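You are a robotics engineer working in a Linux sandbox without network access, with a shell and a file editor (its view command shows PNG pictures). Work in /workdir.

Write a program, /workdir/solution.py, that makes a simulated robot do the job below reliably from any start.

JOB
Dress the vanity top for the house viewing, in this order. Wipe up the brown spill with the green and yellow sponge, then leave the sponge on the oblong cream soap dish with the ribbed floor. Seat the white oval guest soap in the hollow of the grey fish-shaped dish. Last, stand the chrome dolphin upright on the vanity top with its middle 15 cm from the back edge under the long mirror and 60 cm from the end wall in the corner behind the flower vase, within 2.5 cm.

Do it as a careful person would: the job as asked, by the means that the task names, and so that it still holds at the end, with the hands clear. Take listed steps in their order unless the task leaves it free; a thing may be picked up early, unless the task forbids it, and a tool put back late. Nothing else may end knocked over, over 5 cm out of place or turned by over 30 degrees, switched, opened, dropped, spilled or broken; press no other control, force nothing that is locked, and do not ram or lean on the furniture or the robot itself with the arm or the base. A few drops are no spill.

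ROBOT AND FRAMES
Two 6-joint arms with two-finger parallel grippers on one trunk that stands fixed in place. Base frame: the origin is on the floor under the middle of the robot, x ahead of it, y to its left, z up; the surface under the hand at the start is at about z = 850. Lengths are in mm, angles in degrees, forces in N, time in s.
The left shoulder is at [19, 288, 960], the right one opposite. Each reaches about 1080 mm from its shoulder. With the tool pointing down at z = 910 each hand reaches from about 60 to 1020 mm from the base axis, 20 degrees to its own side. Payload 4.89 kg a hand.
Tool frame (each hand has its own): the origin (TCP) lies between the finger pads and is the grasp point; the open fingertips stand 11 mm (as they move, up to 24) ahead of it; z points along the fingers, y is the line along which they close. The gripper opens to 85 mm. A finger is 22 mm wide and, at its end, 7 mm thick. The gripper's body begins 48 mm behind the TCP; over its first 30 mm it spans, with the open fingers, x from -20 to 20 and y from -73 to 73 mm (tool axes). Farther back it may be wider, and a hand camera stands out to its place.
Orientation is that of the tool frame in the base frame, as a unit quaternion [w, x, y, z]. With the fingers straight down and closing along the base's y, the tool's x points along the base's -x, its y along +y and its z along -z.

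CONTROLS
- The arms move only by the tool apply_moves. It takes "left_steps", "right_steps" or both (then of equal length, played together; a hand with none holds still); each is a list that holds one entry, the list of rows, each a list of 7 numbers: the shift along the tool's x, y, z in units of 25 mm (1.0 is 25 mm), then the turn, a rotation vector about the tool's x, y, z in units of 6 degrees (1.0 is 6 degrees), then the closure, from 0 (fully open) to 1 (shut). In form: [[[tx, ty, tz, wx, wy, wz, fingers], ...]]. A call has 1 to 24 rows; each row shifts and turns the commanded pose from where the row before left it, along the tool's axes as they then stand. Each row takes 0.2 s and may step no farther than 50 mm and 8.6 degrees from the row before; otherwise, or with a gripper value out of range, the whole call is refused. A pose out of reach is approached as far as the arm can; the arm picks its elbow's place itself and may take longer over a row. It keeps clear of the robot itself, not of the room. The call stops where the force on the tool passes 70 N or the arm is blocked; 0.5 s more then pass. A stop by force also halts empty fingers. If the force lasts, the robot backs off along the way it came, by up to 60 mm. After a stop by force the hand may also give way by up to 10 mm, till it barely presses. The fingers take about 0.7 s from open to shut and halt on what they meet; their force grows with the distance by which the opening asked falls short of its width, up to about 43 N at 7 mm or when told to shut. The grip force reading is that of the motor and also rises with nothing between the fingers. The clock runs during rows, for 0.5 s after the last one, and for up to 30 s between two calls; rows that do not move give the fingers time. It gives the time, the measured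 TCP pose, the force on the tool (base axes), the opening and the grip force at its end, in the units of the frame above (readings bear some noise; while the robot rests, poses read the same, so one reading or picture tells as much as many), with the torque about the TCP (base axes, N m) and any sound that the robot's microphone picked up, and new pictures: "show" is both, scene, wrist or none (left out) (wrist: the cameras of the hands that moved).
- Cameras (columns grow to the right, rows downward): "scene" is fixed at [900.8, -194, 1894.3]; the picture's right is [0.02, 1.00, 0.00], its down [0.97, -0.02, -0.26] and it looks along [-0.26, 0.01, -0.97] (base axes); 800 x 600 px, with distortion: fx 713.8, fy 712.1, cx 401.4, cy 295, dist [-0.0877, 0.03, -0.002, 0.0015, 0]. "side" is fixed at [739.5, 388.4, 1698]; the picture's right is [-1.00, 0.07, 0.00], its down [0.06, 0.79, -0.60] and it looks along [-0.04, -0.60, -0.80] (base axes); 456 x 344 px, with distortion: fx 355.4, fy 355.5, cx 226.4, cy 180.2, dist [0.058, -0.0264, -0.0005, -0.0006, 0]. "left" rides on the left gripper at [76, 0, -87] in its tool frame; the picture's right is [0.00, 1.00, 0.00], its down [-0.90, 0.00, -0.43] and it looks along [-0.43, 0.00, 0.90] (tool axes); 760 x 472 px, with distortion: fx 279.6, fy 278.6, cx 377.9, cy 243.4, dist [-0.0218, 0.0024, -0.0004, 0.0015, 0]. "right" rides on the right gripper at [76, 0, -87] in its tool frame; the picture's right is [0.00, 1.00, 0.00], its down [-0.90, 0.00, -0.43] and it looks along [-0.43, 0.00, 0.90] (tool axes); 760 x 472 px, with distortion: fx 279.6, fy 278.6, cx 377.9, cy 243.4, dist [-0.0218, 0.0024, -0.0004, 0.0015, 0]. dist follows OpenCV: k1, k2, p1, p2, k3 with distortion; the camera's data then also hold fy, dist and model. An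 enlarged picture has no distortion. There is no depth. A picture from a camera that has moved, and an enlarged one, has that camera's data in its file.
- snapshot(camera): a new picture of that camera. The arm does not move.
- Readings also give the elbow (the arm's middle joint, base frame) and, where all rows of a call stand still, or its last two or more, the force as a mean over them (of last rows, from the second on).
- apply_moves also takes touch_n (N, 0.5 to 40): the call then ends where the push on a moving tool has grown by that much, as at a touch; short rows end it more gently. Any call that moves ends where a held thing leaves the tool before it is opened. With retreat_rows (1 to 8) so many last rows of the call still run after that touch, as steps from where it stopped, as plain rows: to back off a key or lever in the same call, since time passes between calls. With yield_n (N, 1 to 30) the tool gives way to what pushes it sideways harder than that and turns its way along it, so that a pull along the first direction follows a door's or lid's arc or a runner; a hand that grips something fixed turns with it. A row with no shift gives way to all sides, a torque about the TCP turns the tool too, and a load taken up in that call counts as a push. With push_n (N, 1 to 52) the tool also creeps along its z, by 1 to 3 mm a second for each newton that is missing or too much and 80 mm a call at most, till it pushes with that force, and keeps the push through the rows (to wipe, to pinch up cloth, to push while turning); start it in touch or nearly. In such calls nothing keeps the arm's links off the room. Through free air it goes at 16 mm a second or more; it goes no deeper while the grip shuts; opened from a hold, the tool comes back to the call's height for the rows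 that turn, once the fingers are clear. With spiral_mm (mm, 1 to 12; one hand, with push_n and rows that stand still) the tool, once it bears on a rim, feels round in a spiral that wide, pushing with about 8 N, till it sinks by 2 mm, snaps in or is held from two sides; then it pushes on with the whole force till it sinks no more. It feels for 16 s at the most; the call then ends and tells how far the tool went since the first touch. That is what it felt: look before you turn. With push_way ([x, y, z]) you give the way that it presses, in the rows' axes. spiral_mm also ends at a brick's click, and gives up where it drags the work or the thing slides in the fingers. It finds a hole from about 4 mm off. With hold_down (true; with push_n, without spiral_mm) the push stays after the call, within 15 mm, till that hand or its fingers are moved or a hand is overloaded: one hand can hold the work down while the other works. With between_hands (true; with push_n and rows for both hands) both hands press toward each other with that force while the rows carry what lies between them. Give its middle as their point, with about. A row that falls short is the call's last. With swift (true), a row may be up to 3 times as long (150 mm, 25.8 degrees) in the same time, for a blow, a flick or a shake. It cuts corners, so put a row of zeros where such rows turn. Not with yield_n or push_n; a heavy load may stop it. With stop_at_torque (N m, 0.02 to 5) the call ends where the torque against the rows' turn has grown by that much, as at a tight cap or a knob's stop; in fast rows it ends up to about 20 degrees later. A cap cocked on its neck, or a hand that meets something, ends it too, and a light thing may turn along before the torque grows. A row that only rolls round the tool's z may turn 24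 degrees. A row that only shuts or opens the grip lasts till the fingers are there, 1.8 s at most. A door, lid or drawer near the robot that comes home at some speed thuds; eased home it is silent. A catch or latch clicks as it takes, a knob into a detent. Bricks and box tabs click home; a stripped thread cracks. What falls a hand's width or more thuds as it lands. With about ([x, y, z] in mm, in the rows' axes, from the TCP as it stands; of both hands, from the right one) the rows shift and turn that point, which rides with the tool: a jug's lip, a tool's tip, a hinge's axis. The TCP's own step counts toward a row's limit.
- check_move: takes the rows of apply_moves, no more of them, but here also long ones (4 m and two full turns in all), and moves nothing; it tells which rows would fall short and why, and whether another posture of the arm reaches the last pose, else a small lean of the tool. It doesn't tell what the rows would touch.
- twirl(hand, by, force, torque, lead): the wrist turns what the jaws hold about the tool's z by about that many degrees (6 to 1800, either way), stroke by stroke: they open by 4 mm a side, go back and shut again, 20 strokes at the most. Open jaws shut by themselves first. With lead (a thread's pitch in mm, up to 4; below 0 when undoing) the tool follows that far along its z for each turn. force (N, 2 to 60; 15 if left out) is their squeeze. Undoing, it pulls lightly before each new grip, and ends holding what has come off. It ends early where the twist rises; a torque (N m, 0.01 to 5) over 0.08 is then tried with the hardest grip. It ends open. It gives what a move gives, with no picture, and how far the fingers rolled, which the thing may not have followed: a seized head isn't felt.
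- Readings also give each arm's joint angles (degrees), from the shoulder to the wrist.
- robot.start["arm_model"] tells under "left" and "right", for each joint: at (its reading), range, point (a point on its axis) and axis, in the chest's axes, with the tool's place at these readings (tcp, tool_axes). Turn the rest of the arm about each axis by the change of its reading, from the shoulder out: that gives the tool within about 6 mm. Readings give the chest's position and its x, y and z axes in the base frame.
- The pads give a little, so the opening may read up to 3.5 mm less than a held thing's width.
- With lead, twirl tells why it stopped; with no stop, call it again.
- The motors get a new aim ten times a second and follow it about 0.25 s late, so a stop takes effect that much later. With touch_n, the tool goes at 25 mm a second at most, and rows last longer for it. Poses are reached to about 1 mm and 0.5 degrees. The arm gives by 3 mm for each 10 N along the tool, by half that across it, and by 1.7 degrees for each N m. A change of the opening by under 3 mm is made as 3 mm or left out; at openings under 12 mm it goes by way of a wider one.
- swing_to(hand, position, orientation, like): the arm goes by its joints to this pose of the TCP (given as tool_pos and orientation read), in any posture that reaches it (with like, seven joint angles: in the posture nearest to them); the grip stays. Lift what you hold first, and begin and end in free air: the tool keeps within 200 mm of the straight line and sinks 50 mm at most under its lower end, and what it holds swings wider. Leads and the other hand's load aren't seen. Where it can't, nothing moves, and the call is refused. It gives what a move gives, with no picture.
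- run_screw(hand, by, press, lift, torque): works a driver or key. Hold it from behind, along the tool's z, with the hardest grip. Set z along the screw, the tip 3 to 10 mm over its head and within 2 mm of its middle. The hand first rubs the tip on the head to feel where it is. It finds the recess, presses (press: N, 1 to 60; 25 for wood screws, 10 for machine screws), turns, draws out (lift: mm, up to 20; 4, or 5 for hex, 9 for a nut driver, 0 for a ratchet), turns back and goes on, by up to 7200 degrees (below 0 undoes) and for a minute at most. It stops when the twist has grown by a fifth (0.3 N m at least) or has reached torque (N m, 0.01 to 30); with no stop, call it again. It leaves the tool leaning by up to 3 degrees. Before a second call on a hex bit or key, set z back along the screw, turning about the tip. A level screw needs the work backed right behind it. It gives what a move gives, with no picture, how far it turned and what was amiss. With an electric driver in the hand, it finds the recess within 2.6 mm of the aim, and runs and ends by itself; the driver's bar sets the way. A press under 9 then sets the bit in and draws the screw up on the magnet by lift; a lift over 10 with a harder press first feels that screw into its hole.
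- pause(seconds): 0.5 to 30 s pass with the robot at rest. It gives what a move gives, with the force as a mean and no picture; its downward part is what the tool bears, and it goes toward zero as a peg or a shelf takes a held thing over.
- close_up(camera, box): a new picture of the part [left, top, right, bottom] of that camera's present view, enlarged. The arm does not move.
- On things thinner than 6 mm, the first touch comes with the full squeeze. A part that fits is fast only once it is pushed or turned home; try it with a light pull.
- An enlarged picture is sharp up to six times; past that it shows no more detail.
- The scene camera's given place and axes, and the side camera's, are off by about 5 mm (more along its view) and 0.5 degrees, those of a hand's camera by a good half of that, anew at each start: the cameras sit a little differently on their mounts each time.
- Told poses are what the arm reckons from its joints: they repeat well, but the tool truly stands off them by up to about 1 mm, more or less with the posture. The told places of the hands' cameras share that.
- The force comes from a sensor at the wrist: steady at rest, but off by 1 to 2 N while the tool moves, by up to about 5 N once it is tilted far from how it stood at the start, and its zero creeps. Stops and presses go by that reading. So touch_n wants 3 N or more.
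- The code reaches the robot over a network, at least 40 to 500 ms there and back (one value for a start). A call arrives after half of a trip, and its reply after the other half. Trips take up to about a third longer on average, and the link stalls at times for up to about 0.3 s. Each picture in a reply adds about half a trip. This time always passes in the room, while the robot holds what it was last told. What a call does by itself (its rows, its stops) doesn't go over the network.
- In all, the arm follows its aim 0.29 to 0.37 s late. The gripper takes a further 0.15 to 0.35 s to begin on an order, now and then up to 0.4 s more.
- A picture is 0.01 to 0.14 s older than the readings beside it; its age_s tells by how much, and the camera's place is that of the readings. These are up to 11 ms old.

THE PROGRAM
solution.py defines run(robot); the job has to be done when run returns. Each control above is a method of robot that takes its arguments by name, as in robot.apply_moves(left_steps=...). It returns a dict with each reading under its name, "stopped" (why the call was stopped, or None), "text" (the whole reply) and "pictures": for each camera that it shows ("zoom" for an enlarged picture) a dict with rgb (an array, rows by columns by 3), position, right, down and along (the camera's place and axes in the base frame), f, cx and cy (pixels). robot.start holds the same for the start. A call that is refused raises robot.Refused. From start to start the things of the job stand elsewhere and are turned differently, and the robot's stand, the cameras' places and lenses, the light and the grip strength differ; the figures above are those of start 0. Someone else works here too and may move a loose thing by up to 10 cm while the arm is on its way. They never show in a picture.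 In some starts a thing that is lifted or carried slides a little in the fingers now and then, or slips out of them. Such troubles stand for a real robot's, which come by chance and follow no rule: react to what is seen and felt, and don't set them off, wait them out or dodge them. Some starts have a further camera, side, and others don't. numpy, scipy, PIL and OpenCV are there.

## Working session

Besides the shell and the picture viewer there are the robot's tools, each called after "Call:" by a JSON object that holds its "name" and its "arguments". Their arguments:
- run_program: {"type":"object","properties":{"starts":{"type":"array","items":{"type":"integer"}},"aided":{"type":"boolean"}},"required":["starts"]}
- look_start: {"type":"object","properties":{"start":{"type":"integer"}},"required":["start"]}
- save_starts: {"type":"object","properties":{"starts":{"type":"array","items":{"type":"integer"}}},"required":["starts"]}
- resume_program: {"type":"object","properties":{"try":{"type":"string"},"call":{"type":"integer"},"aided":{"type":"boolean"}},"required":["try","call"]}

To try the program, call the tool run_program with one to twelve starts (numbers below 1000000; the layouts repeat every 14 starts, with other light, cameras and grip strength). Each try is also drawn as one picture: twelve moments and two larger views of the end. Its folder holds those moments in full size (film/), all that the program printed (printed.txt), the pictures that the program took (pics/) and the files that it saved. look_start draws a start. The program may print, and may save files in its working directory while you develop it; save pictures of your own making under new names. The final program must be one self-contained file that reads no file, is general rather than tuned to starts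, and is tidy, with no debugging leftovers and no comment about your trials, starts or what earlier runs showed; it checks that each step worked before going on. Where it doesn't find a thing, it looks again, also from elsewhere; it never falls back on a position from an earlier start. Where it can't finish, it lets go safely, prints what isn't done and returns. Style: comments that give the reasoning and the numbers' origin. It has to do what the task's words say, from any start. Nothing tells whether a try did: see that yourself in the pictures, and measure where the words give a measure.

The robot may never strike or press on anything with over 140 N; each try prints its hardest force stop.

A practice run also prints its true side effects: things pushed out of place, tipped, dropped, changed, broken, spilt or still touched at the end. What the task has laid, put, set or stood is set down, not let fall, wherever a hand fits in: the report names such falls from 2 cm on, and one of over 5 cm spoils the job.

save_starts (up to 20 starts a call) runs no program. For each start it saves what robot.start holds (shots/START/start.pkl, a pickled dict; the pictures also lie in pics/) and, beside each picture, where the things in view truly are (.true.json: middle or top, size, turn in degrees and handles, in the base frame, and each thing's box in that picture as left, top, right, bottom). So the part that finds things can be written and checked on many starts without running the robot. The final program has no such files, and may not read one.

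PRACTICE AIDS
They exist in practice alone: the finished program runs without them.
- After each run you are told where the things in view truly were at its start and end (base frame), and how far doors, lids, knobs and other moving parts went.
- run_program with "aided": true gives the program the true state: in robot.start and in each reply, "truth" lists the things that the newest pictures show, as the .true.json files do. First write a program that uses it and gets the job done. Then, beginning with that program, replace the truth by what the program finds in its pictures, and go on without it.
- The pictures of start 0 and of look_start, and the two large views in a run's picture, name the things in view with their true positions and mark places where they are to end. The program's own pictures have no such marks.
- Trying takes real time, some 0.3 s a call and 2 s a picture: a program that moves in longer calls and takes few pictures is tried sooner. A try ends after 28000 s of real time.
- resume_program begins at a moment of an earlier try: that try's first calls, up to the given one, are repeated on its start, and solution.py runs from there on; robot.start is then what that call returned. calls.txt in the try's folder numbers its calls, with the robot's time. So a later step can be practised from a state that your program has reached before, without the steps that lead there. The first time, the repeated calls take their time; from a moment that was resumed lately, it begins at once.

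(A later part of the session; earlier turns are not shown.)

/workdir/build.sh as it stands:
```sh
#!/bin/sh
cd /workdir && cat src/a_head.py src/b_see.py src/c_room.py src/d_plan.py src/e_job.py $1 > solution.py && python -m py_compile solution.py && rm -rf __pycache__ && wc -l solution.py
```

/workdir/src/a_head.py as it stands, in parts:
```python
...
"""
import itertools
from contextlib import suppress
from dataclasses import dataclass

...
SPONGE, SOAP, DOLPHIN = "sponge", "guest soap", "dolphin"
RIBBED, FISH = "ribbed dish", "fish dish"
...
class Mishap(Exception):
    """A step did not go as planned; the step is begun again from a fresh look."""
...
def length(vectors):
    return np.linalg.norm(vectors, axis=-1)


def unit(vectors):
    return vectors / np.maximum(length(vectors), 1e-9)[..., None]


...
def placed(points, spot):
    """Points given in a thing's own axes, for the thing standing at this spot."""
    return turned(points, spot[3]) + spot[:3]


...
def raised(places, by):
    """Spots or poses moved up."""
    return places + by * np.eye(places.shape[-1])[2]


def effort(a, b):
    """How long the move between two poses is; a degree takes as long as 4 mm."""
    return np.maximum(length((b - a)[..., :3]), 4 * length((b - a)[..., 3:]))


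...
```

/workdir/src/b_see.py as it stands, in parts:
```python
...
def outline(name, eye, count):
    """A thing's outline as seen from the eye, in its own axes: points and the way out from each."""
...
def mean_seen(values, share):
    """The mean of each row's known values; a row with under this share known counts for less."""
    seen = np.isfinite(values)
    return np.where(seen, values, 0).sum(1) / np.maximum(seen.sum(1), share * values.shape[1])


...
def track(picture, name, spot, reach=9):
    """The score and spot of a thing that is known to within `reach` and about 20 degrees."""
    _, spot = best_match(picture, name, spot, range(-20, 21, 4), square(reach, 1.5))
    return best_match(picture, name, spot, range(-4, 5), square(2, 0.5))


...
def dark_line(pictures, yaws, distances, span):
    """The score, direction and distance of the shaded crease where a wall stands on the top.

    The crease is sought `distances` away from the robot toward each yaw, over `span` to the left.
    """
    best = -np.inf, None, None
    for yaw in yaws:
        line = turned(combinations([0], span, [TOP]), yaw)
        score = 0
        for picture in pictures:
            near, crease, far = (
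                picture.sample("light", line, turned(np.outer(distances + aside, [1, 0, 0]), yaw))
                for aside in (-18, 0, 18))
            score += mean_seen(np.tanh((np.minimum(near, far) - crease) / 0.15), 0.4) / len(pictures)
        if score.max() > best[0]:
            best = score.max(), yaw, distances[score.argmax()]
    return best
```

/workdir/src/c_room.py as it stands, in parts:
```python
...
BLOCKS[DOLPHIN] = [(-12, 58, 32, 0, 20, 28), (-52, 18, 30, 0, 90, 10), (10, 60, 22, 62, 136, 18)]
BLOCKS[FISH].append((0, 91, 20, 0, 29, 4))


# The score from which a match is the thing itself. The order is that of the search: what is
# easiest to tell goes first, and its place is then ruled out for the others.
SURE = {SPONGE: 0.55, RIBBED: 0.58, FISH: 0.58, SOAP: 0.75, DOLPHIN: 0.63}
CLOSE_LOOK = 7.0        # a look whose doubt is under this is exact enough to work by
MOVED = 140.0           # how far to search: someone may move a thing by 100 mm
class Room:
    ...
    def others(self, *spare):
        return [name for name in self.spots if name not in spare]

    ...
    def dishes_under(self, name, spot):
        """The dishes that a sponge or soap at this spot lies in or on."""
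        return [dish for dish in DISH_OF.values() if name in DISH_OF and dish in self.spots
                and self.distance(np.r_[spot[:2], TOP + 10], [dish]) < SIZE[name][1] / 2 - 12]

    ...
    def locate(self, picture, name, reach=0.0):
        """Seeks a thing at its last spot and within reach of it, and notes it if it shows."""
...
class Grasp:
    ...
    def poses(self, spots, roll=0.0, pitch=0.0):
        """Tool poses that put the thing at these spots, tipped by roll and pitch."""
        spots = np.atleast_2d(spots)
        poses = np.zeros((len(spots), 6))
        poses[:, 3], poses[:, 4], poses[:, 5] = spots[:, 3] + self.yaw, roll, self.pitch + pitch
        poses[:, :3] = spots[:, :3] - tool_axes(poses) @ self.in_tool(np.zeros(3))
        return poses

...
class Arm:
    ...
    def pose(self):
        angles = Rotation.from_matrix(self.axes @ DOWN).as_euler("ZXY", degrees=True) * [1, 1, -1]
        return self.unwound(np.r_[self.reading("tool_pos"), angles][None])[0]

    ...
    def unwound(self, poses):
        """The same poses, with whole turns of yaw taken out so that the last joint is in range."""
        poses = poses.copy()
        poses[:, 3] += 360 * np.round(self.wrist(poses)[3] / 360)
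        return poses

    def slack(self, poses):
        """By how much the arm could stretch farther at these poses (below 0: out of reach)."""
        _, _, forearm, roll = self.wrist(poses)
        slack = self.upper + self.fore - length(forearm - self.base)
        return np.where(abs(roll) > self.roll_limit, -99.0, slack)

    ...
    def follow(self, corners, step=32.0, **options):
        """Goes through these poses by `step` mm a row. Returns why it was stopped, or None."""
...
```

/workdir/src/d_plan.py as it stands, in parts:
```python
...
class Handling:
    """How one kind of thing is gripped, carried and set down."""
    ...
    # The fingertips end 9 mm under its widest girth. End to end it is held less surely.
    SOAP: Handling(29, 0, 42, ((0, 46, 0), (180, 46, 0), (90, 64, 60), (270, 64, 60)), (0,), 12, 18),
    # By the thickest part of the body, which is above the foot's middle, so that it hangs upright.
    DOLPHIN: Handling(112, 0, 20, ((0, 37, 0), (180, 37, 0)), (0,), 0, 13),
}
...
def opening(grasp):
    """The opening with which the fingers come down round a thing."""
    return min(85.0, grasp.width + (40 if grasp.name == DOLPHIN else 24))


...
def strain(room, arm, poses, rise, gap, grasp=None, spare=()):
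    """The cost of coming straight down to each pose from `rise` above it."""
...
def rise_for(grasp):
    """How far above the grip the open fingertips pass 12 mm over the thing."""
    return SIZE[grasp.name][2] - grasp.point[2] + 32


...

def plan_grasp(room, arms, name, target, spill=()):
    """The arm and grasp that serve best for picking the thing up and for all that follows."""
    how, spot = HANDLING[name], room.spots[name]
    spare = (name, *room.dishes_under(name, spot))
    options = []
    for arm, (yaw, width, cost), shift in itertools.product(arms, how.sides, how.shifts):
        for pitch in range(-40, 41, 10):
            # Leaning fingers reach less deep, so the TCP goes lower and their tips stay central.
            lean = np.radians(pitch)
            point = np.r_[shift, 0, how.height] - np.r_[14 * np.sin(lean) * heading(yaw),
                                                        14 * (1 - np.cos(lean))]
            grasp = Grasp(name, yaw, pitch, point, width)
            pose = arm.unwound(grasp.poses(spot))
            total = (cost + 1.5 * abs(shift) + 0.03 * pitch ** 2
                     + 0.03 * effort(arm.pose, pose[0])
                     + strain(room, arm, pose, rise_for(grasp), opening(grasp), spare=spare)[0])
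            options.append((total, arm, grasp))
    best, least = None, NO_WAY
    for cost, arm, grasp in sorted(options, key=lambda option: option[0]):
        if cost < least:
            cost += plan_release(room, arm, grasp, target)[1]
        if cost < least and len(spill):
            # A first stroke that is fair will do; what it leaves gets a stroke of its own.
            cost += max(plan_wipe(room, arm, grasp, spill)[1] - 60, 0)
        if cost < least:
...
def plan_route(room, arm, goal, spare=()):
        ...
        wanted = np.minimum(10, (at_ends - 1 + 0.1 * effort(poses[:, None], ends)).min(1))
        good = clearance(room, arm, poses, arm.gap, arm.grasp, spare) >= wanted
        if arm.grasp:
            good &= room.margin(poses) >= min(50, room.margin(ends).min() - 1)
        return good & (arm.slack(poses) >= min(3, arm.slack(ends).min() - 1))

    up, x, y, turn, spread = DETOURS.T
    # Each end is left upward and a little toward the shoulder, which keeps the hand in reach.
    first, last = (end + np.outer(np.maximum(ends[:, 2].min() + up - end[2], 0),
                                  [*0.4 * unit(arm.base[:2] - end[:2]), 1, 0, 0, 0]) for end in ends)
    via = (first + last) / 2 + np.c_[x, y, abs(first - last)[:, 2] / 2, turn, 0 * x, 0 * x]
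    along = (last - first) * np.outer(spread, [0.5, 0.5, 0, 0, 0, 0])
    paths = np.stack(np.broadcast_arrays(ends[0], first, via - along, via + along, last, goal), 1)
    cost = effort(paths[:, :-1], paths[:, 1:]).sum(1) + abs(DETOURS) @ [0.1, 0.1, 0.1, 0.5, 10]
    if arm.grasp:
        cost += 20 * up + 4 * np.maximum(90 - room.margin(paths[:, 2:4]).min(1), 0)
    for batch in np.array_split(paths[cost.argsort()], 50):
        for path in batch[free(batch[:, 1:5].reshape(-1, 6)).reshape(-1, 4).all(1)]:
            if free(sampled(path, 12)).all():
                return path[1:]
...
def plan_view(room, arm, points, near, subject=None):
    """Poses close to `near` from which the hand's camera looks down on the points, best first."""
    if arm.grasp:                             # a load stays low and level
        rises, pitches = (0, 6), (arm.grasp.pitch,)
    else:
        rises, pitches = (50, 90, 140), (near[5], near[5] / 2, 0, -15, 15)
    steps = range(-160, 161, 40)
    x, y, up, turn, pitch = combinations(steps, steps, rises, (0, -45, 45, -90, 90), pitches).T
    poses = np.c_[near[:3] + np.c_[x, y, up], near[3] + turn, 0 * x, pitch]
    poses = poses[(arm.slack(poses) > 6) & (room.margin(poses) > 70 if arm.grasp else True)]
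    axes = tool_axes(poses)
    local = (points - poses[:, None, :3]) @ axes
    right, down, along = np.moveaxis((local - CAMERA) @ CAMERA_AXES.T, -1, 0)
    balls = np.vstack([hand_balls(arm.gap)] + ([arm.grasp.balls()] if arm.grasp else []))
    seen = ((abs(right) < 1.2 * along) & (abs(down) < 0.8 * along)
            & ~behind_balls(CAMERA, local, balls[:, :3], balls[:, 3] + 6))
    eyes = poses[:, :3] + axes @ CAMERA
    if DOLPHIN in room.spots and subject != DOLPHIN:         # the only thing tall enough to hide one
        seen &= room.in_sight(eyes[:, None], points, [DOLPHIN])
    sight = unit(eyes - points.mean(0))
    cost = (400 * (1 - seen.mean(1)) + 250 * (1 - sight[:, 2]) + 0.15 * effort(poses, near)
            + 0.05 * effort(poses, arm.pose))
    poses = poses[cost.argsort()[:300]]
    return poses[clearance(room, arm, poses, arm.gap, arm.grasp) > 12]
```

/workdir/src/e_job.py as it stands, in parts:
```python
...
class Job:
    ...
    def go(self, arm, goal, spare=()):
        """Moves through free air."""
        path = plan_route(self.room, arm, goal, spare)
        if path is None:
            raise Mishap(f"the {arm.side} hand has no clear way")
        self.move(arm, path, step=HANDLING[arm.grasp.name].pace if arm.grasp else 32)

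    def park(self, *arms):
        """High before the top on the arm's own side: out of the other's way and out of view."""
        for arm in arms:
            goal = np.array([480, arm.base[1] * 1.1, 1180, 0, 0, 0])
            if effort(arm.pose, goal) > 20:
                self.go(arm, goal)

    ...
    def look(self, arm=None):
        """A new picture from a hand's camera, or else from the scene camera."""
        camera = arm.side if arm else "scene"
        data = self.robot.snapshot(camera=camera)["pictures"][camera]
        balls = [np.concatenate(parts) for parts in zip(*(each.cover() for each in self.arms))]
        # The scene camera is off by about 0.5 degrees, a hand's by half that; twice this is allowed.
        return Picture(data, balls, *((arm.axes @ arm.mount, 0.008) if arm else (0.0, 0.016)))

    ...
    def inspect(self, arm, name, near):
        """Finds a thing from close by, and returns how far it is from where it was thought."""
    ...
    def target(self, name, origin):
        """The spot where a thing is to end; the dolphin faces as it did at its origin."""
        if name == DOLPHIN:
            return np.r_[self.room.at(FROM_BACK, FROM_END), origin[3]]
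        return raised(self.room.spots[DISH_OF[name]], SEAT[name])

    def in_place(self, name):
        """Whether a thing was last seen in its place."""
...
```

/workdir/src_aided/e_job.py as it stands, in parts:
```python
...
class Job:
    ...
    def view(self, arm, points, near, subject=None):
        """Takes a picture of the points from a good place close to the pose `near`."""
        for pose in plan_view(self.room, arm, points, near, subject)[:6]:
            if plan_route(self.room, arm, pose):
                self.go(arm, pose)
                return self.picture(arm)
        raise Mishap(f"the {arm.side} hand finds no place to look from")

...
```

```bash
cd /workdir && cat src/e_job.py; cat src/z_dev.py
```

```text
# ------------------------------------------------------------------------------------- the job

# Poses of the left and the right hand for an overview. The first pair leans forward, so that the
# walls are in view; the others see the top from elsewhere.
LOOKOUTS = np.array([[(540, 110, 1260, 0, 0, 22), (540, -420, 1260, 0, 0, 22)],
                     [(720, 30, 1200, 0, 0, 0), (720, -400, 1200, 0, 0, 0)],
                     [(620, 200, 1160, 0, 0, 15), (620, -250, 1160, 0, 0, 15)]], float)
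ATTEMPTS = 12


class Job:
    def __init__(self, robot):
        self.robot, self.room = robot, Room()
        self.left, self.right = self.arms = Arm(robot, "left"), Arm(robot, "right")
        self.wiped = self.measured = False

    # --- moving

    def move(self, arm, corners, **options):
        """Follows a path, and checks that the hand has arrived with its load."""
        why = arm.follow(corners, **options)
        self.check_hold(arm)
        if why or length((arm.pose - corners[-1])[:2]) > 10:
            raise Mishap(f"the {arm.side} hand did not arrive ({why or 'out of reach'})")

    def check_hold(self, arm):
        if arm.grasp and not arm.loaded:
            raise Mishap(f"the {arm.grasp.name} slipped out of the fingers")

    def go(self, arm, goal, spare=()):
        """Moves through free air."""
        path = plan_route(self.room, arm, goal, spare)
        if path is None:
            raise Mishap(f"the {arm.side} hand has no clear way")
        self.move(arm, path, step=HANDLING[arm.grasp.name].pace if arm.grasp else 32)

    def park(self, *arms):
        """High before the top on the arm's own side: out of the other's way and out of view."""
        for arm in arms:
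            goal = np.array([480, arm.base[1] * 1.1, 1180, 0, 0, 0])
            if effort(arm.pose, goal) > 20:
                self.go(arm, goal)

    def touch_down(self, arm, pose):
        """Lowers the load until it is borne, and returns how far above the pose that is."""
        touched = arm.follow([raised(pose, -12)], step=10, touch_n=3.5)
        self.check_hold(arm)
        if not touched:
            raise Mishap(f"the {arm.grasp.name} met nothing to rest on")
        return arm.pose[2] - pose[2]

    def let_go(self, arm):
        """Opens only a little, to keep off a dish's walls, and rises straight up."""
        grasp, name = arm.grasp, arm.grasp.name
        self.room.spots[name] = self.room.rested(name, grasp.spot(arm.pose))
        self.room.doubts[name], arm.grasp = np.inf, None
        arm.set_gap(grasp.width + (30 if name == DOLPHIN else 9))
        self.move(arm, [raised(arm.pose, rise_for(grasp))], step=12)

    # --- looking

    def look(self, arm=None):
        """A new picture from a hand's camera, or else from the scene camera."""
        camera = arm.side if arm else "scene"
        data = self.robot.snapshot(camera=camera)["pictures"][camera]
        balls = [np.concatenate(parts) for parts in zip(*(each.cover() for each in self.arms))]
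        # The scene camera is off by about 0.5 degrees, a hand's by half that; twice this is allowed.
        return Picture(data, balls, *((arm.axes @ arm.mount, 0.008) if arm else (0.0, 0.016)))

    def views(self, arm, points, near, subject=None):
        """Pictures of the points from up to three places close to the pose `near`."""
        poses, taken = plan_view(self.room, arm, points, near, subject), 0
        for _ in range(8):
            if taken == 3 or not len(poses):
                return
            pose, poses = poses[0], poses[effort(poses, poses[0]) > 70]
            if plan_route(self.room, arm, pose) is not None:
                self.go(arm, pose)
                taken += 1
                yield self.look(arm)

    def refine(self, picture, *spare):
        for name in self.room.others(*spare):
            if self.room.shows(picture, name):
                self.room.locate(picture, name)

    def inspect(self, arm, name, near):
        """Finds a thing from close by, and returns how far it is from where it was thought."""
        room, last = self.room, self.room.spots[name]
        for picture in self.views(arm, marks(name, last), near, name):
            self.refine(picture, name)
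            if room.locate(picture, name, MOVED):
                return length((room.spots[name] - last)[:2])
        room.doubts[name] = np.inf
        raise Mishap(f"the {name} is not where it was")

    def watch(self):
        """Checks with the scene camera whether anything in its view has been moved."""
        room, picture = self.room, self.look()
        for name in SURE:
            if name in room.spots and room.shows(picture, name):
                if not (room.locate(picture, name) or room.locate(picture, name, MOVED)):
                    room.doubts[name] = np.inf

    def survey(self, lookouts):
        """Finds the walls, the things and the spill, wherever they are."""
        room = self.room
        self.park(*self.arms)
        scene, overviews = self.look(), []
        for arm, lookout in zip(self.arms, lookouts):
            self.go(arm, lookout)
            overviews.append(self.look(arm))
            self.park(arm)
        if not self.measured:
            self.find_walls(overviews)
        for name in SURE:
            found = any(room.locate(picture, name, np.inf) for picture in (scene, *overviews))
            if not found and name not in room.spots:
                raise Mishap(f"the {name} is not to be seen")
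        for picture in overviews:
            self.refine(picture)
        for picture in (*overviews, scene):
            if room.spill is None:
                room.find_spill(picture)
        if room.spill is None:
            raise Mishap("the spill is not to be seen")
        if not self.measured:
            self.measure_walls()

    def find_walls(self, overviews):
        """The robot faces the mirror, with the corner and the vase to its right."""
        room, distances = self.room, np.arange(750, 1400, 2.0)
        score, yaw, back = dark_line(overviews, np.arange(-10, 10.1, 0.5), distances[:250],
                                     np.arange(-600, 300, 10))
        end_score, _, end = dark_line(overviews[1:], [yaw - 90], distances,
                                      np.arange(back - 500, back, 10))
        if min(score, end_score) < 0.12:      # a true crease scores over 0.2 from this far
            raise Mishap("the walls are not to be seen")
        room.yaw, room.back, room.end = yaw, back, end

    def measure_walls(self):
        """Measures each wall again from close by, abreast of the dolphin's place."""
        room, arm, near = self.room, self.right, np.arange(-24, 25.0)
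        self.go(arm, np.r_[room.at(480, 290, 280), room.yaw, 0, 0])
        end_score, _, end = dark_line([self.look(arm)], [room.yaw - 90], room.end + near,
                                      room.back + np.arange(-500, 0, 10))
        self.go(arm, np.r_[room.at(330, FROM_END, 280), room.yaw, 0, 0])
        score, _, back = dark_line([self.look(arm)], [room.yaw], room.back + near,
                                   FROM_END - room.end + np.arange(-150, 150, 5))
        if min(score, end_score) < 0.3:       # from here a true crease scores over 0.55
            raise Mishap("the walls are not where they seemed")
        room.back, room.end, self.measured = back, end, True

    # --- the steps

    def target(self, name, origin):
        """The spot where a thing is to end; the dolphin faces as it did at its origin."""
        if name == DOLPHIN:
            return np.r_[self.room.at(FROM_BACK, FROM_END), origin[3]]
        return raised(self.room.spots[DISH_OF[name]], SEAT[name])

    def in_place(self, name):
        """Whether a thing was last seen in its place."""
        spot, doubts = self.room.spots.get(name), self.room.doubts
        if spot is None or max(doubts[name], doubts[DISH_OF.get(name, name)]) > 2 * CLOSE_LOOK:
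            return False
        target = self.target(name, spot)
        along, across = abs(turned((spot - target)[:2], -target[3]))
        if name == SPONGE:                    # the dish is 15 and 13 mm larger all round
            return self.wiped and along < 14 and across < 10 and abs(
                wrap(spot[3] - target[3], 180)) < 15
        return np.hypot(along, across) < 14   # leaves 11 of the dolphin's 25 mm for measuring

    def reach_for(self, name):
        """Brings an open hand just above a thing. Returns arm and grasp, or None if it is placed."""
        room = self.room
        for _ in range(4):
            arm, grasp = plan_grasp(room, self.arms, name, self.target(name, room.spots[name]),
                                    () if self.wiped else room.spill)
            self.park(self.left if arm is self.right else self.right)
            arm.closure = 1 - opening(grasp) / 85
            if self.inspect(arm, name, raised(arm.unwound(grasp.poses(room.spots[name]))[0], 30)) > 20:
                continue
            if self.in_place(name):
                return None
            spot = room.spots[name]
            self.go(arm, raised(arm.unwound(grasp.poses(spot))[0], rise_for(grasp)),
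                    (name, *room.dishes_under(name, spot)))
            # The fingers now hide part of it, so this last look only asks whether it is still there.
            score, now = track(self.look(arm), name, spot, 15)
            if score > 0.7 * SURE[name] and length((now - spot)[:2]) < 6:
                grasp.origin = spot
                return arm, grasp
        raise Mishap(f"the {name} does not keep still")

    def pick(self, arm, grasp):
        name, how = grasp.name, HANDLING[grasp.name]
        pose = arm.unwound(grasp.poses(grasp.origin))[0]
        arm.follow([pose], step=10, touch_n=5)
        if effort(arm.pose, pose) > 5:
            arm.follow([raised(pose, rise_for(grasp))], step=12)
            raise Mishap(f"the fingers met something on the way down to the {name}")
        arm.set_gap(how.squeeze)
        arm.grasp = grasp
        del self.room.spots[name]
        if not arm.loaded or abs(arm.gap - (how.squeeze or grasp.width)) > 9:
            self.let_go(arm)
            raise Mishap(f"the fingers did not close on the {name} as planned")
        gripped = arm.gap
        self.move(arm, [raised(pose, how.hover)], step=10)
        if name != SPONGE and arm.gap < gripped - 0.7:    # both are round: a slide narrows the grip
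            raise Mishap(f"the {name} slid down in the fingers")
        self.watch()

    def wipe(self, arm):
        """Rubs to and fro over what is left of the spill, until a close look shows no more."""
        room, stained = self.room, self.room.spill
        for _ in range(5):
            ends, _ = plan_wipe(room, arm, arm.grasp, room.spill)
            if ends is None:
                raise Mishap("with this grip the sponge cannot get at the spill")
            ends = ends[np.argsort(effort(arm.pose, ends))]
            self.go(arm, raised(ends[0], 18))
            if self.touch_down(arm, ends[0]) > 16:
                raise Mishap("the sponge came down on something")
            ends[:, 2] = arm.pose[2]
            # 6 N press the whole face down and leave the fingertips 10 mm above the top.
            self.move(arm, [ends[1], ends[0]] * 2, step=22, push_n=6,
                      push_way=(-arm.axes[2]).tolist())
            self.move(arm, [raised(arm.pose, 40)], step=15)
            left_over = self.remains(arm, stained)
            if len(left_over) < 3:            # 12 square mm: less is the picture's grain
                self.wiped = True
                return
            room.spill = left_over
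        raise Mishap("the spill does not come off")

    def remains(self, arm, stained):
        """What is still brown on and around the stained places."""
        room, middle = self.room, (stained.min(0) + stained.max(0)) / 2
        offsets = np.dstack(np.meshgrid(*[np.arange(-110, 111, 2.0)] * 2))
        places = np.dstack([middle + offsets, np.full(offsets.shape[:2], TOP)])
        apart = cKDTree(stained).query(places[..., :2])[0]
        unseen, brown = apart < 2, np.zeros(apart.shape, bool)
        ring = places[(apart > 8) & (apart < 10)]
        for picture in self.views(arm, ring[::len(ring) // 24 + 1], arm.pose):
            seen, stains = room.stains(picture, places)
            unseen &= ~seen
            brown |= stains & (apart < 16)
            if unseen.sum() <= 0.04 * (apart < 2).sum():
                return places[brown, :2]
        if unseen.sum() > 0.2 * (apart < 2).sum():
            raise Mishap("the wiped place cannot be seen")
        return places[brown, :2]

    def put(self, arm):
        """Sets the held thing down in its place by touch, and checks it from close by."""
        grasp, name, dish = arm.grasp, arm.grasp.name, DISH_OF.get(arm.grasp.name)

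        def release():
            pose, cost = plan_release(self.room, arm, grasp, self.target(name, grasp.origin))
            if cost >= NO_WAY:
                raise Mishap(f"with this grip the {name} cannot be put in its place")
            return pose, raised(pose, HANDLING[name].hover - SEAT.get(name, 0) + abs(pose[4]) / 2)

        for _ in range(3):
            if dish is None or self.inspect(arm, dish, release()[1]) < 20:
                break
        pose, above = release()
        self.go(arm, above, (dish,))
        if self.touch_down(arm, pose) > 16 and dish:
            raise Mishap(f"the {name} came down on the rim")
        self.let_go(arm)
        self.inspect(arm, name, arm.pose)

    def work(self):
        """Does the first step that is not done, until a last look finds all in place."""
        for _ in range(9):
            self.park(*self.arms)
            self.watch()
            waiting = [name for name in HANDLING if not self.in_place(name)]
            if not waiting:
                return
            ready = self.reach_for(waiting[0])
            if ready:
                self.pick(*ready)
                if not self.wiped:
                    self.wipe(ready[0])
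                self.put(ready[0])
        raise Mishap("the things do not stay in their places")

    def free_hands(self):
        """After a mishap: a thing still held is set down where it was taken, or else right here."""
        for arm in self.arms:
            if arm.grasp:                     # a grip that went slack may hold yet: read it afresh
                arm.reply = self.robot.pause(seconds=1)
            if arm.grasp and arm.loaded:
                grasp = arm.grasp
                with suppress(Mishap):
                    hover = HANDLING[grasp.name].hover
                    self.go(arm, raised(arm.unwound(grasp.poses(grasp.origin))[0], hover))
                with suppress(Mishap):
                    self.check_hold(arm)
                    self.touch_down(arm, raised(arm.pose, TOP - grasp.spot(arm.pose)[2]))
            if arm.grasp:
                self.let_go(arm)


def run(robot):
    job = Job(robot)
    for attempt in range(ATTEMPTS):
        try:
            job.free_hands()
            job.survey(LOOKOUTS[attempt % len(LOOKOUTS)])
            job.work()
            print("The spill is wiped up, and sponge, soap and dolphin are in their places.")
            return
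        except (Mishap, robot.Refused) as trouble:
            print(f"Looking again, because {trouble}.")
    with suppress(Mishap, robot.Refused):
        job.free_hands()
        job.park(*job.arms)
    undone = [] if job.wiped else ["wiping up the spill"]
    undone += [f"placing the {name}" for name in HANDLING if not job.in_place(name)]
    print("Not done:", ", ".join(undone) or "the last check")


# ---- development harness (records only)
import pickle, time, traceback
NAMES = {"sponge": SPONGE, "guest soap": SOAP, "chrome dolphin": DOLPHIN, "soap dish": RIBBED, "spa dish": FISH}
DEBUG = []
def true_spots(things):
    out = {}
    for t in things:
        n = NAMES.get(t["name"])
        if n == SPONGE:
            k = np.array(t["corners"]); e = max([k[1]-k[0]+k[2]-k[3], k[2]-k[1]+k[3]-k[0]], key=lambda v: np.hypot(*v[:2]))
            out[n] = np.r_[t["centre"][:2], t["centre"][2]-16, np.degrees(np.arctan2(e[1], e[0]))]
        elif n == FISH: out[n] = np.r_[t["top"][:2], t["top"][2]-4, t["yaw"]]
        elif n == SOAP: out[n] = np.r_[t["centre"][:2], t["centre"][2]-17, t["yaw"]]
        elif n: out[n] = np.r_[t["centre"][:2], t["centre"][2]-68 if n == DOLPHIN else TOP, t["yaw"]]
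    return out
def ints(a): return np.round(a).astype(int).tolist()
class Recorder:
    def __init__(s, robot):
        s.robot, s.start, s.Refused, s.log, s.known, s.camera = robot, robot.start, robot.Refused, [], {}, None
        s.note("start", {}, robot.start)
    def say(s, *a): DEBUG.append(" ".join(map(str, (len(s.log)-1, *a))))
    def note(s, name, kw, r):
        r2 = dict(r)
        r2["pictures"] = {c: {**p, "rgb": cv2.imencode(".png", np.ascontiguousarray(p["rgb"]))[1]} for c, p in (r.get("pictures") or {}).items()}
        s.log.append((name, kw, r2)); s.camera = kw.get("camera", s.camera)
        if r.get("stopped"): s.say("STOP", r["stopped"][:70])
        for n, spot in true_spots(r.get("truth") or []).items():
            if n in s.known and length(spot[:3]-s.known[n][:3]) > 4: s.say("[truth]", n, ints(s.known[n]), "->", ints(spot))
            s.known[n] = spot
    def __getattr__(s, name):
        def call(**kw):
            r = getattr(s.robot, name)(**kw); s.note(name, kw, r); return r
        return call
def _instrument(rec):
    G = globals(); last = []
    def wrap_fn(name):
        f = G[name]
        def g(*a):
            r = f(*a); last.append((name, r)); return r
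        G[name] = g
    wrap_fn("track")
    s0 = G["search"]
    def search_(*a):
        n = len(last); r = s0(*a); del last[n:]; last.append(("search", r)); return r
    G["search"] = search_
    loc = Room.locate
    def locate(self, picture, name, reach=0.0):
        last.clear(); ok = loc(self, picture, name, reach)
        def err(sp):
            if name not in rec.known: return str(ints(sp))
            e = sp - rec.known[name]; return "e%.0f,%.0f,%.0f" % (length(e[:2]), e[2], wrap(e[3], 360 if name == DOLPHIN else 180))
        rec.say("loc", rec.camera, name, "ok" if ok else "MISS", *("%s %.2f %s" % (k[0], sc, err(sp)) for k, (sc, sp) in last),
                "| map", err(self.spots[name]) if name in self.spots else None, "d%.1f" % self.doubts.get(name, -1))
        return ok
    Room.locate = locate
    def trace(cls, name, text):
        f = getattr(cls, name)
        def g(*a, **k):
            try: r = f(*a, **k)
            except Mishap as m:
                if not hasattr(m, "said"): m.said = 1; rec.say("MISHAP in", name, m)
                raise
            t = text(r, *a)
            if t: rec.say(name, t)
            return r
        setattr(cls, name, g)
    trace(Job, "reach_for", lambda r, j, n: r and "%s %s yaw %s pitch %s pt %s last %.2f" % (n, r[0].side, r[1].yaw, r[1].pitch, ints(r[1].point), last[-1][1][0]))
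    trace(Job, "pick", lambda r, j, a, g: "gap %.1f force %.1f" % (a.gap, a.reading("finger_force")))
    trace(Job, "touch_down", lambda r, j, a, p: "%s %+.1f gap %.1f force %.1f pose %s" % (a.grasp.name, r, a.gap, a.reading("finger_force"), ints(p)))
    trace(Job, "remains", lambda r, j, a, s: "%d of %d" % (len(r), len(s)))
    trace(Job, "survey", lambda r, j, l: "walls %.1f %.0f %.0f spill %s" % (j.room.yaw, j.room.back, j.room.end, ints(j.room.spill.mean(0))))
    for n in ("put", "wipe", "work", "free_hands"): trace(Job, n, lambda *a: None)
_run = run
def run(robot):
    rec = Recorder(robot); _instrument(rec); t = time.process_time()
    try: _run(rec)
    except Exception: DEBUG.append(traceback.format_exc()); raise
    finally:
        rec.say("cpu %.0f" % (time.process_time()-t))
        open("debug.txt", "w").write("\n".join(DEBUG)+"\n"); pickle.dump(rec.log, open("log.pkl", "wb"))
```

```bash
cd /workdir && pkill -f dry.py; cat /tmp/dry.txt | tail -5; cp -r src src_v9 && python - <<'EOF'
import re
def sub(path, old, new, count=1):
    s = open(path).read()
    assert s.count(old) >= 1, (path, old)
    assert count != 1 or s.count(old) == 1, (path, old, s.count(old))
    open(path, "w").write(s.replace(old, new))

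# 1 thresholds
sub("src/c_room.py", """BLOCKS[FISH].append((0, 91, 20, 0, 29, 4))


# The score from which a match is the thing itself. The order is that of the search: what is
# easiest to tell goes first, and its place is then ruled out for the others.
SURE = {SPONGE: 0.55, RIBBED: 0.58, FISH: 0.58, SOAP: 0.75, DOLPHIN: 0.63}
""", """BLOCKS[FISH].append((0, 91, 20, 0, 29, 4))

# The score from which a match is the thing itself: just above what the rest of the scene scores
# with that outline. The order is that of the search: what is easiest to tell goes first, and its
# place is then ruled out for the others.
SURE = {SPONGE: 0.52, RIBBED: 0.48, FISH: 0.48, SOAP: 0.75, DOLPHIN: 0.63}
""")

# 2, 3 reach_for
sub("src/e_job.py", """        room = self.room
        for _ in range(4):
            arm, grasp = plan_grasp(room, self.arms, name, self.target(name, room.spots[name]),
                                    () if self.wiped else room.spill)
            self.park(self.left if arm is self.right else self.right)
            arm.closure = 1 - opening(grasp) / 85
            if self.inspect(arm, name, raised(arm.unwound(grasp.poses(room.spots[name]))[0], 30)) > 20:
                continue
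            if self.in_place(name):
                return None
            spot = room.spots[name]
            self.go(arm, raised(arm.unwound(grasp.poses(spot))[0], rise_for(grasp)),
                    (name, *room.dishes_under(name, spot)))
            # The fingers now hide part of it, so this last look only asks whether it is still there.
            score, now = track(self.look(arm), name, spot, 15)
            if score > 0.7 * SURE[name] and length((now - spot)[:2]) < 6:
                grasp.origin = spot
                return arm, grasp
        raise Mishap(f"the {name} does not keep still")
""", """        room, doubted = self.room, False
        for _ in range(4):
            arm, grasp = plan_grasp(room, self.arms, name, self.target(name, room.spots[name]),
                                    () if self.wiped else room.spill, self.tried)
            self.park(self.left if arm is self.right else self.right)
            arm.closure = 1 - opening(grasp) / 85
            moved = self.inspect(arm, name, raised(arm.holding(grasp, room.spots[name]), 30))
            if moved > 20:
                continue
            if self.in_place(name):
                return None
            spot = grasp.origin = room.spots[name]
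            self.go(arm, raised(arm.holding(grasp, spot), rise_for(grasp)),
                    (name, *room.dishes_under(name, spot)))
            # The fingers now hide part of it, so this last look only asks whether it is still
            # there. It is overruled if it has just been proved wrong by a clear view.
            score, now = track(self.look(arm), name, spot, 15)
            there = score > 0.7 * SURE[name] and length((now - spot)[:2]) < 6
            if there or (doubted and moved < 4):
                return arm, grasp
            doubted = True
        raise Mishap(f"the {name} does not keep still")
""")
sub("src/e_job.py", """        pose = arm.unwound(grasp.poses(grasp.origin))[0]
        arm.follow([pose], step=10, touch_n=5)
""", """        pose = arm.holding(grasp, grasp.origin)
        self.tried[name, arm.side, grasp.yaw, grasp.pitch] += 1
        arm.follow([pose], step=10, touch_n=5)
""")
sub("src/e_job.py", "raised(arm.unwound(grasp.poses(grasp.origin))[0], hover)", "raised(arm.holding(grasp, grasp.origin), hover)")
sub("src/e_job.py", """        self.wiped = self.measured = False
""", """        self.wiped = self.measured = False
        self.tried = Counter()                # grips made so far, so that a new try differs
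""")
sub("src/a_head.py", "import itertools\n", "import itertools\nfrom collections import Counter\n")
sub("src/c_room.py", """    def slack(self, poses):
""", '''    def holding(self, grasp, spot):
        """The pose in which this grasp holds its thing at the spot."""
        return self.unwound(grasp.poses(spot))[0]

    def slack(self, poses):
''')
sub("src/d_plan.py", "def plan_grasp(room, arms, name, target, spill=()):", "def plan_grasp(room, arms, name, target, spill, tried):")
sub("src/d_plan.py", """            pose = arm.unwound(grasp.poses(spot))
            total = (cost + 1.5 * abs(shift) + 0.03 * pitch ** 2
                     + 0.03 * effort(arm.pose, pose[0])
                     + strain(room, arm, pose, rise_for(grasp), opening(grasp), spare=spare)[0])
""", """            pose = arm.holding(grasp, spot)
            total = (cost + 1.5 * abs(shift) + 0.03 * pitch ** 2 + 0.03 * effort(arm.pose, pose)
                     + 10 * tried[name, arm.side, yaw, pitch] ** 2)
            total += strain(room, arm, pose[None], rise_for(grasp), opening(grasp), None, spare)[0]
""")

# 4 wipe tolerance
sub("src/e_job.py", """        for _ in range(5):
            ends, _ = plan_wipe""", """        for stroke in range(5):
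            ends, _ = plan_wipe""")
sub("src/e_job.py", """            if len(left_over) < 3:            # 12 square mm: less is the picture's grain
""", """            # Under 3 places (12 square mm) are the picture's grain. A speck that outlasts
            # several strokes aimed at it belongs to the top.
            if len(left_over) < 3 + 4 * stroke:
""")

# 5 doubts
sub("src/e_job.py", """            if room.locate(picture, name, MOVED):
                return length((room.spots[name] - last)[:2])
""", """            if room.locate(picture, name, MOVED):
                room.doubts[name] = min(room.doubts[name], CLOSE_LOOK)
                return length((room.spots[name] - last)[:2])
""")
sub("src/e_job.py", """        \"\"\"Whether a thing was last seen in its place.\"\"\"""", """        \"\"\"Whether a close look has found a thing in its place, and no later one elsewhere.\"\"\"""")
sub("src/e_job.py", "> 2 * CLOSE_LOOK:", "> CLOSE_LOOK:")

# 6 comments
sub("src/e_job.py", "# a true crease scores over 0.2 from this far", "# a true crease scores 0.25 or more from this far")
sub("src/e_job.py", "# from here a true crease scores over 0.55", "# from here a true crease scores 0.7 or more")
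EOF
./build.sh && awk 'length > 100 {print FILENAME": "FNR": "length}' src/[a-e]_*.py; grep -n "plan_grasp" -r dev src | grep -v src_
```

```text
10/10 guest soap [ 63 -36]: ['l180/0', 'r180/0', 'r180/0'] high [44, 67, 20] rows 318 17s []
1160 solution.py
src/b_see.py: 204: 101
src/d_plan.py: 21: 101
src/d_plan.py: 163: 101
src/d_plan.py: 198: 101
src/e_job.py: 70: 101
src/e_job.py: 179: 101
src/e_job.py:182:            arm, grasp = plan_grasp(room, self.arms, name, self.target(name, room.spots[name]),
src/d_plan.py:107:def plan_grasp(room, arms, name, target, spill, tried):
```

```bash
cd /workdir && sed -n 204p src/b_see.py; sed -n '21p;163p;198p' src/d_plan.py; sed -n '70p;179p' src/e_job.py; python - <<'EOF'
def sub(path, old, new, count=1):
    s = open(path).read()
    assert s.count(old) == 1, (path, old, s.count(old))
    open(path, "w").write(s.replace(old, new))
sub("src/b_see.py", """            score += mean_seen(np.tanh((np.minimum(near, far) - crease) / 0.15), 0.4) / len(pictures)
""", """            darker = np.tanh((np.minimum(near, far) - crease) / 0.15)
            score += mean_seen(darker, 0.4) / len(pictures)
""")
sub("src/d_plan.py", """    SOAP: Handling(29, 0, 42, ((0, 46, 0), (180, 46, 0), (90, 64, 60), (270, 64, 60)), (0,), 12, 18),
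""", """    SOAP: Handling(29, 0, 42, ((0, 46, 0), (180, 46, 0), (90, 64, 60), (270, 64, 60)),
                   (0,), 12, 18),
""")
sub("src/d_plan.py", """    first, last = (end + np.outer(np.maximum(ends[:, 2].min() + up - end[2], 0),
                                  [*0.4 * unit(arm.base[:2] - end[:2]), 1, 0, 0, 0]) for end in ends)
""", """    first, last = (end + np.outer(np.maximum(ends[:, 2].min() + up - end[2], 0),
                                  [*0.4 * unit(arm.base[:2] - end[:2]), 1, 0, 0, 0])
                   for end in ends)
""")
sub("src/d_plan.py", "subject != DOLPHIN:         # the only", "subject != DOLPHIN:      # the only")
sub("src/e_job.py", "# The scene camera is off by about 0.5 degrees, a hand's by half that; twice this is allowed.", "# The scene camera is off by about 0.5 degrees, a hand's by half that: allow twice this.")
sub("src/e_job.py", '"""Brings an open hand just above a thing. Returns arm and grasp, or None if it is placed."""', '"""Brings an open hand just above a thing. Returns arm and grasp; None if it is placed."""')
EOF
./build.sh src/z_dev.py && awk 'length > 100 {print FILENAME": "FNR": "length}' src/[a-e]_*.py; cat dev/summ.py; ls; ls runs 2>/dev/null | head -30
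```

```text
            score += mean_seen(np.tanh((np.minimum(near, far) - crease) / 0.15), 0.4) / len(pictures)
    SOAP: Handling(29, 0, 42, ((0, 46, 0), (180, 46, 0), (90, 64, 60), (270, 64, 60)), (0,), 12, 18),
                                  [*0.4 * unit(arm.base[:2] - end[:2]), 1, 0, 0, 0]) for end in ends)
    if DOLPHIN in room.spots and subject != DOLPHIN:         # the only thing tall enough to hide one
        # The scene camera is off by about 0.5 degrees, a hand's by half that; twice this is allowed.
        """Brings an open hand just above a thing. Returns arm and grasp, or None if it is placed."""
1245 solution.py
import sys,glob,re
for d in sorted(glob.glob(f'/workdir/runs/{sys.argv[1]}_start*'),key=lambda x:int(x.split('start')[-1])):
    try: L=open(d+'/debug.txt').read().splitlines()
    except FileNotFoundError: print(d,'no debug'); continue
    out=[]
    for l in L:
        if 'MISS' in l or 'MISHAP' in l or 'Traceback' in l or 'Error' in l or ('STOP' in l and 'changed by' not in l): out.append(l[:130])
        elif ' loc ' in l:
            m=re.search(r'map e(\d+),(-?\d+),(-?\d+) d([\d.]+|inf)',l)
            if m and int(m[1])>float(m[4])+1: out.append('ERR '+l[:130])
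    rem=[l.split()[2] for l in L if ' remains ' in l]; td=[re.search(r'([+-][\d.]+) gap',l)[1] for l in L if 'touch_down' in l and 'MISHAP' not in l]
    last=[l.split()[-1] for l in L if 'reach_for' in l and 'MISHAP' not in l]
    print(d.split('/')[-1],'remains',*rem,'| touch',*td,'| last',*last,'|',L[-1])
    for o in out: print('     ',o)
build.sh
dev
pics
runs
shots
solution.py
src
src_aided
src_v9
start0
002_start9
003_start1
004_start0
005_start1
005_start4
006_start10
006_start11
006_start12
006_start13
006_start2
006_start3
006_start4
006_start5
006_start6
006_start7
006_start8
006_start9
007_start20
007_start21
008_start22
008_start23
008_start24
008_start25
008_start26
008_start27
008_start28
008_start29
008_start30
008_start31
008_start32
```

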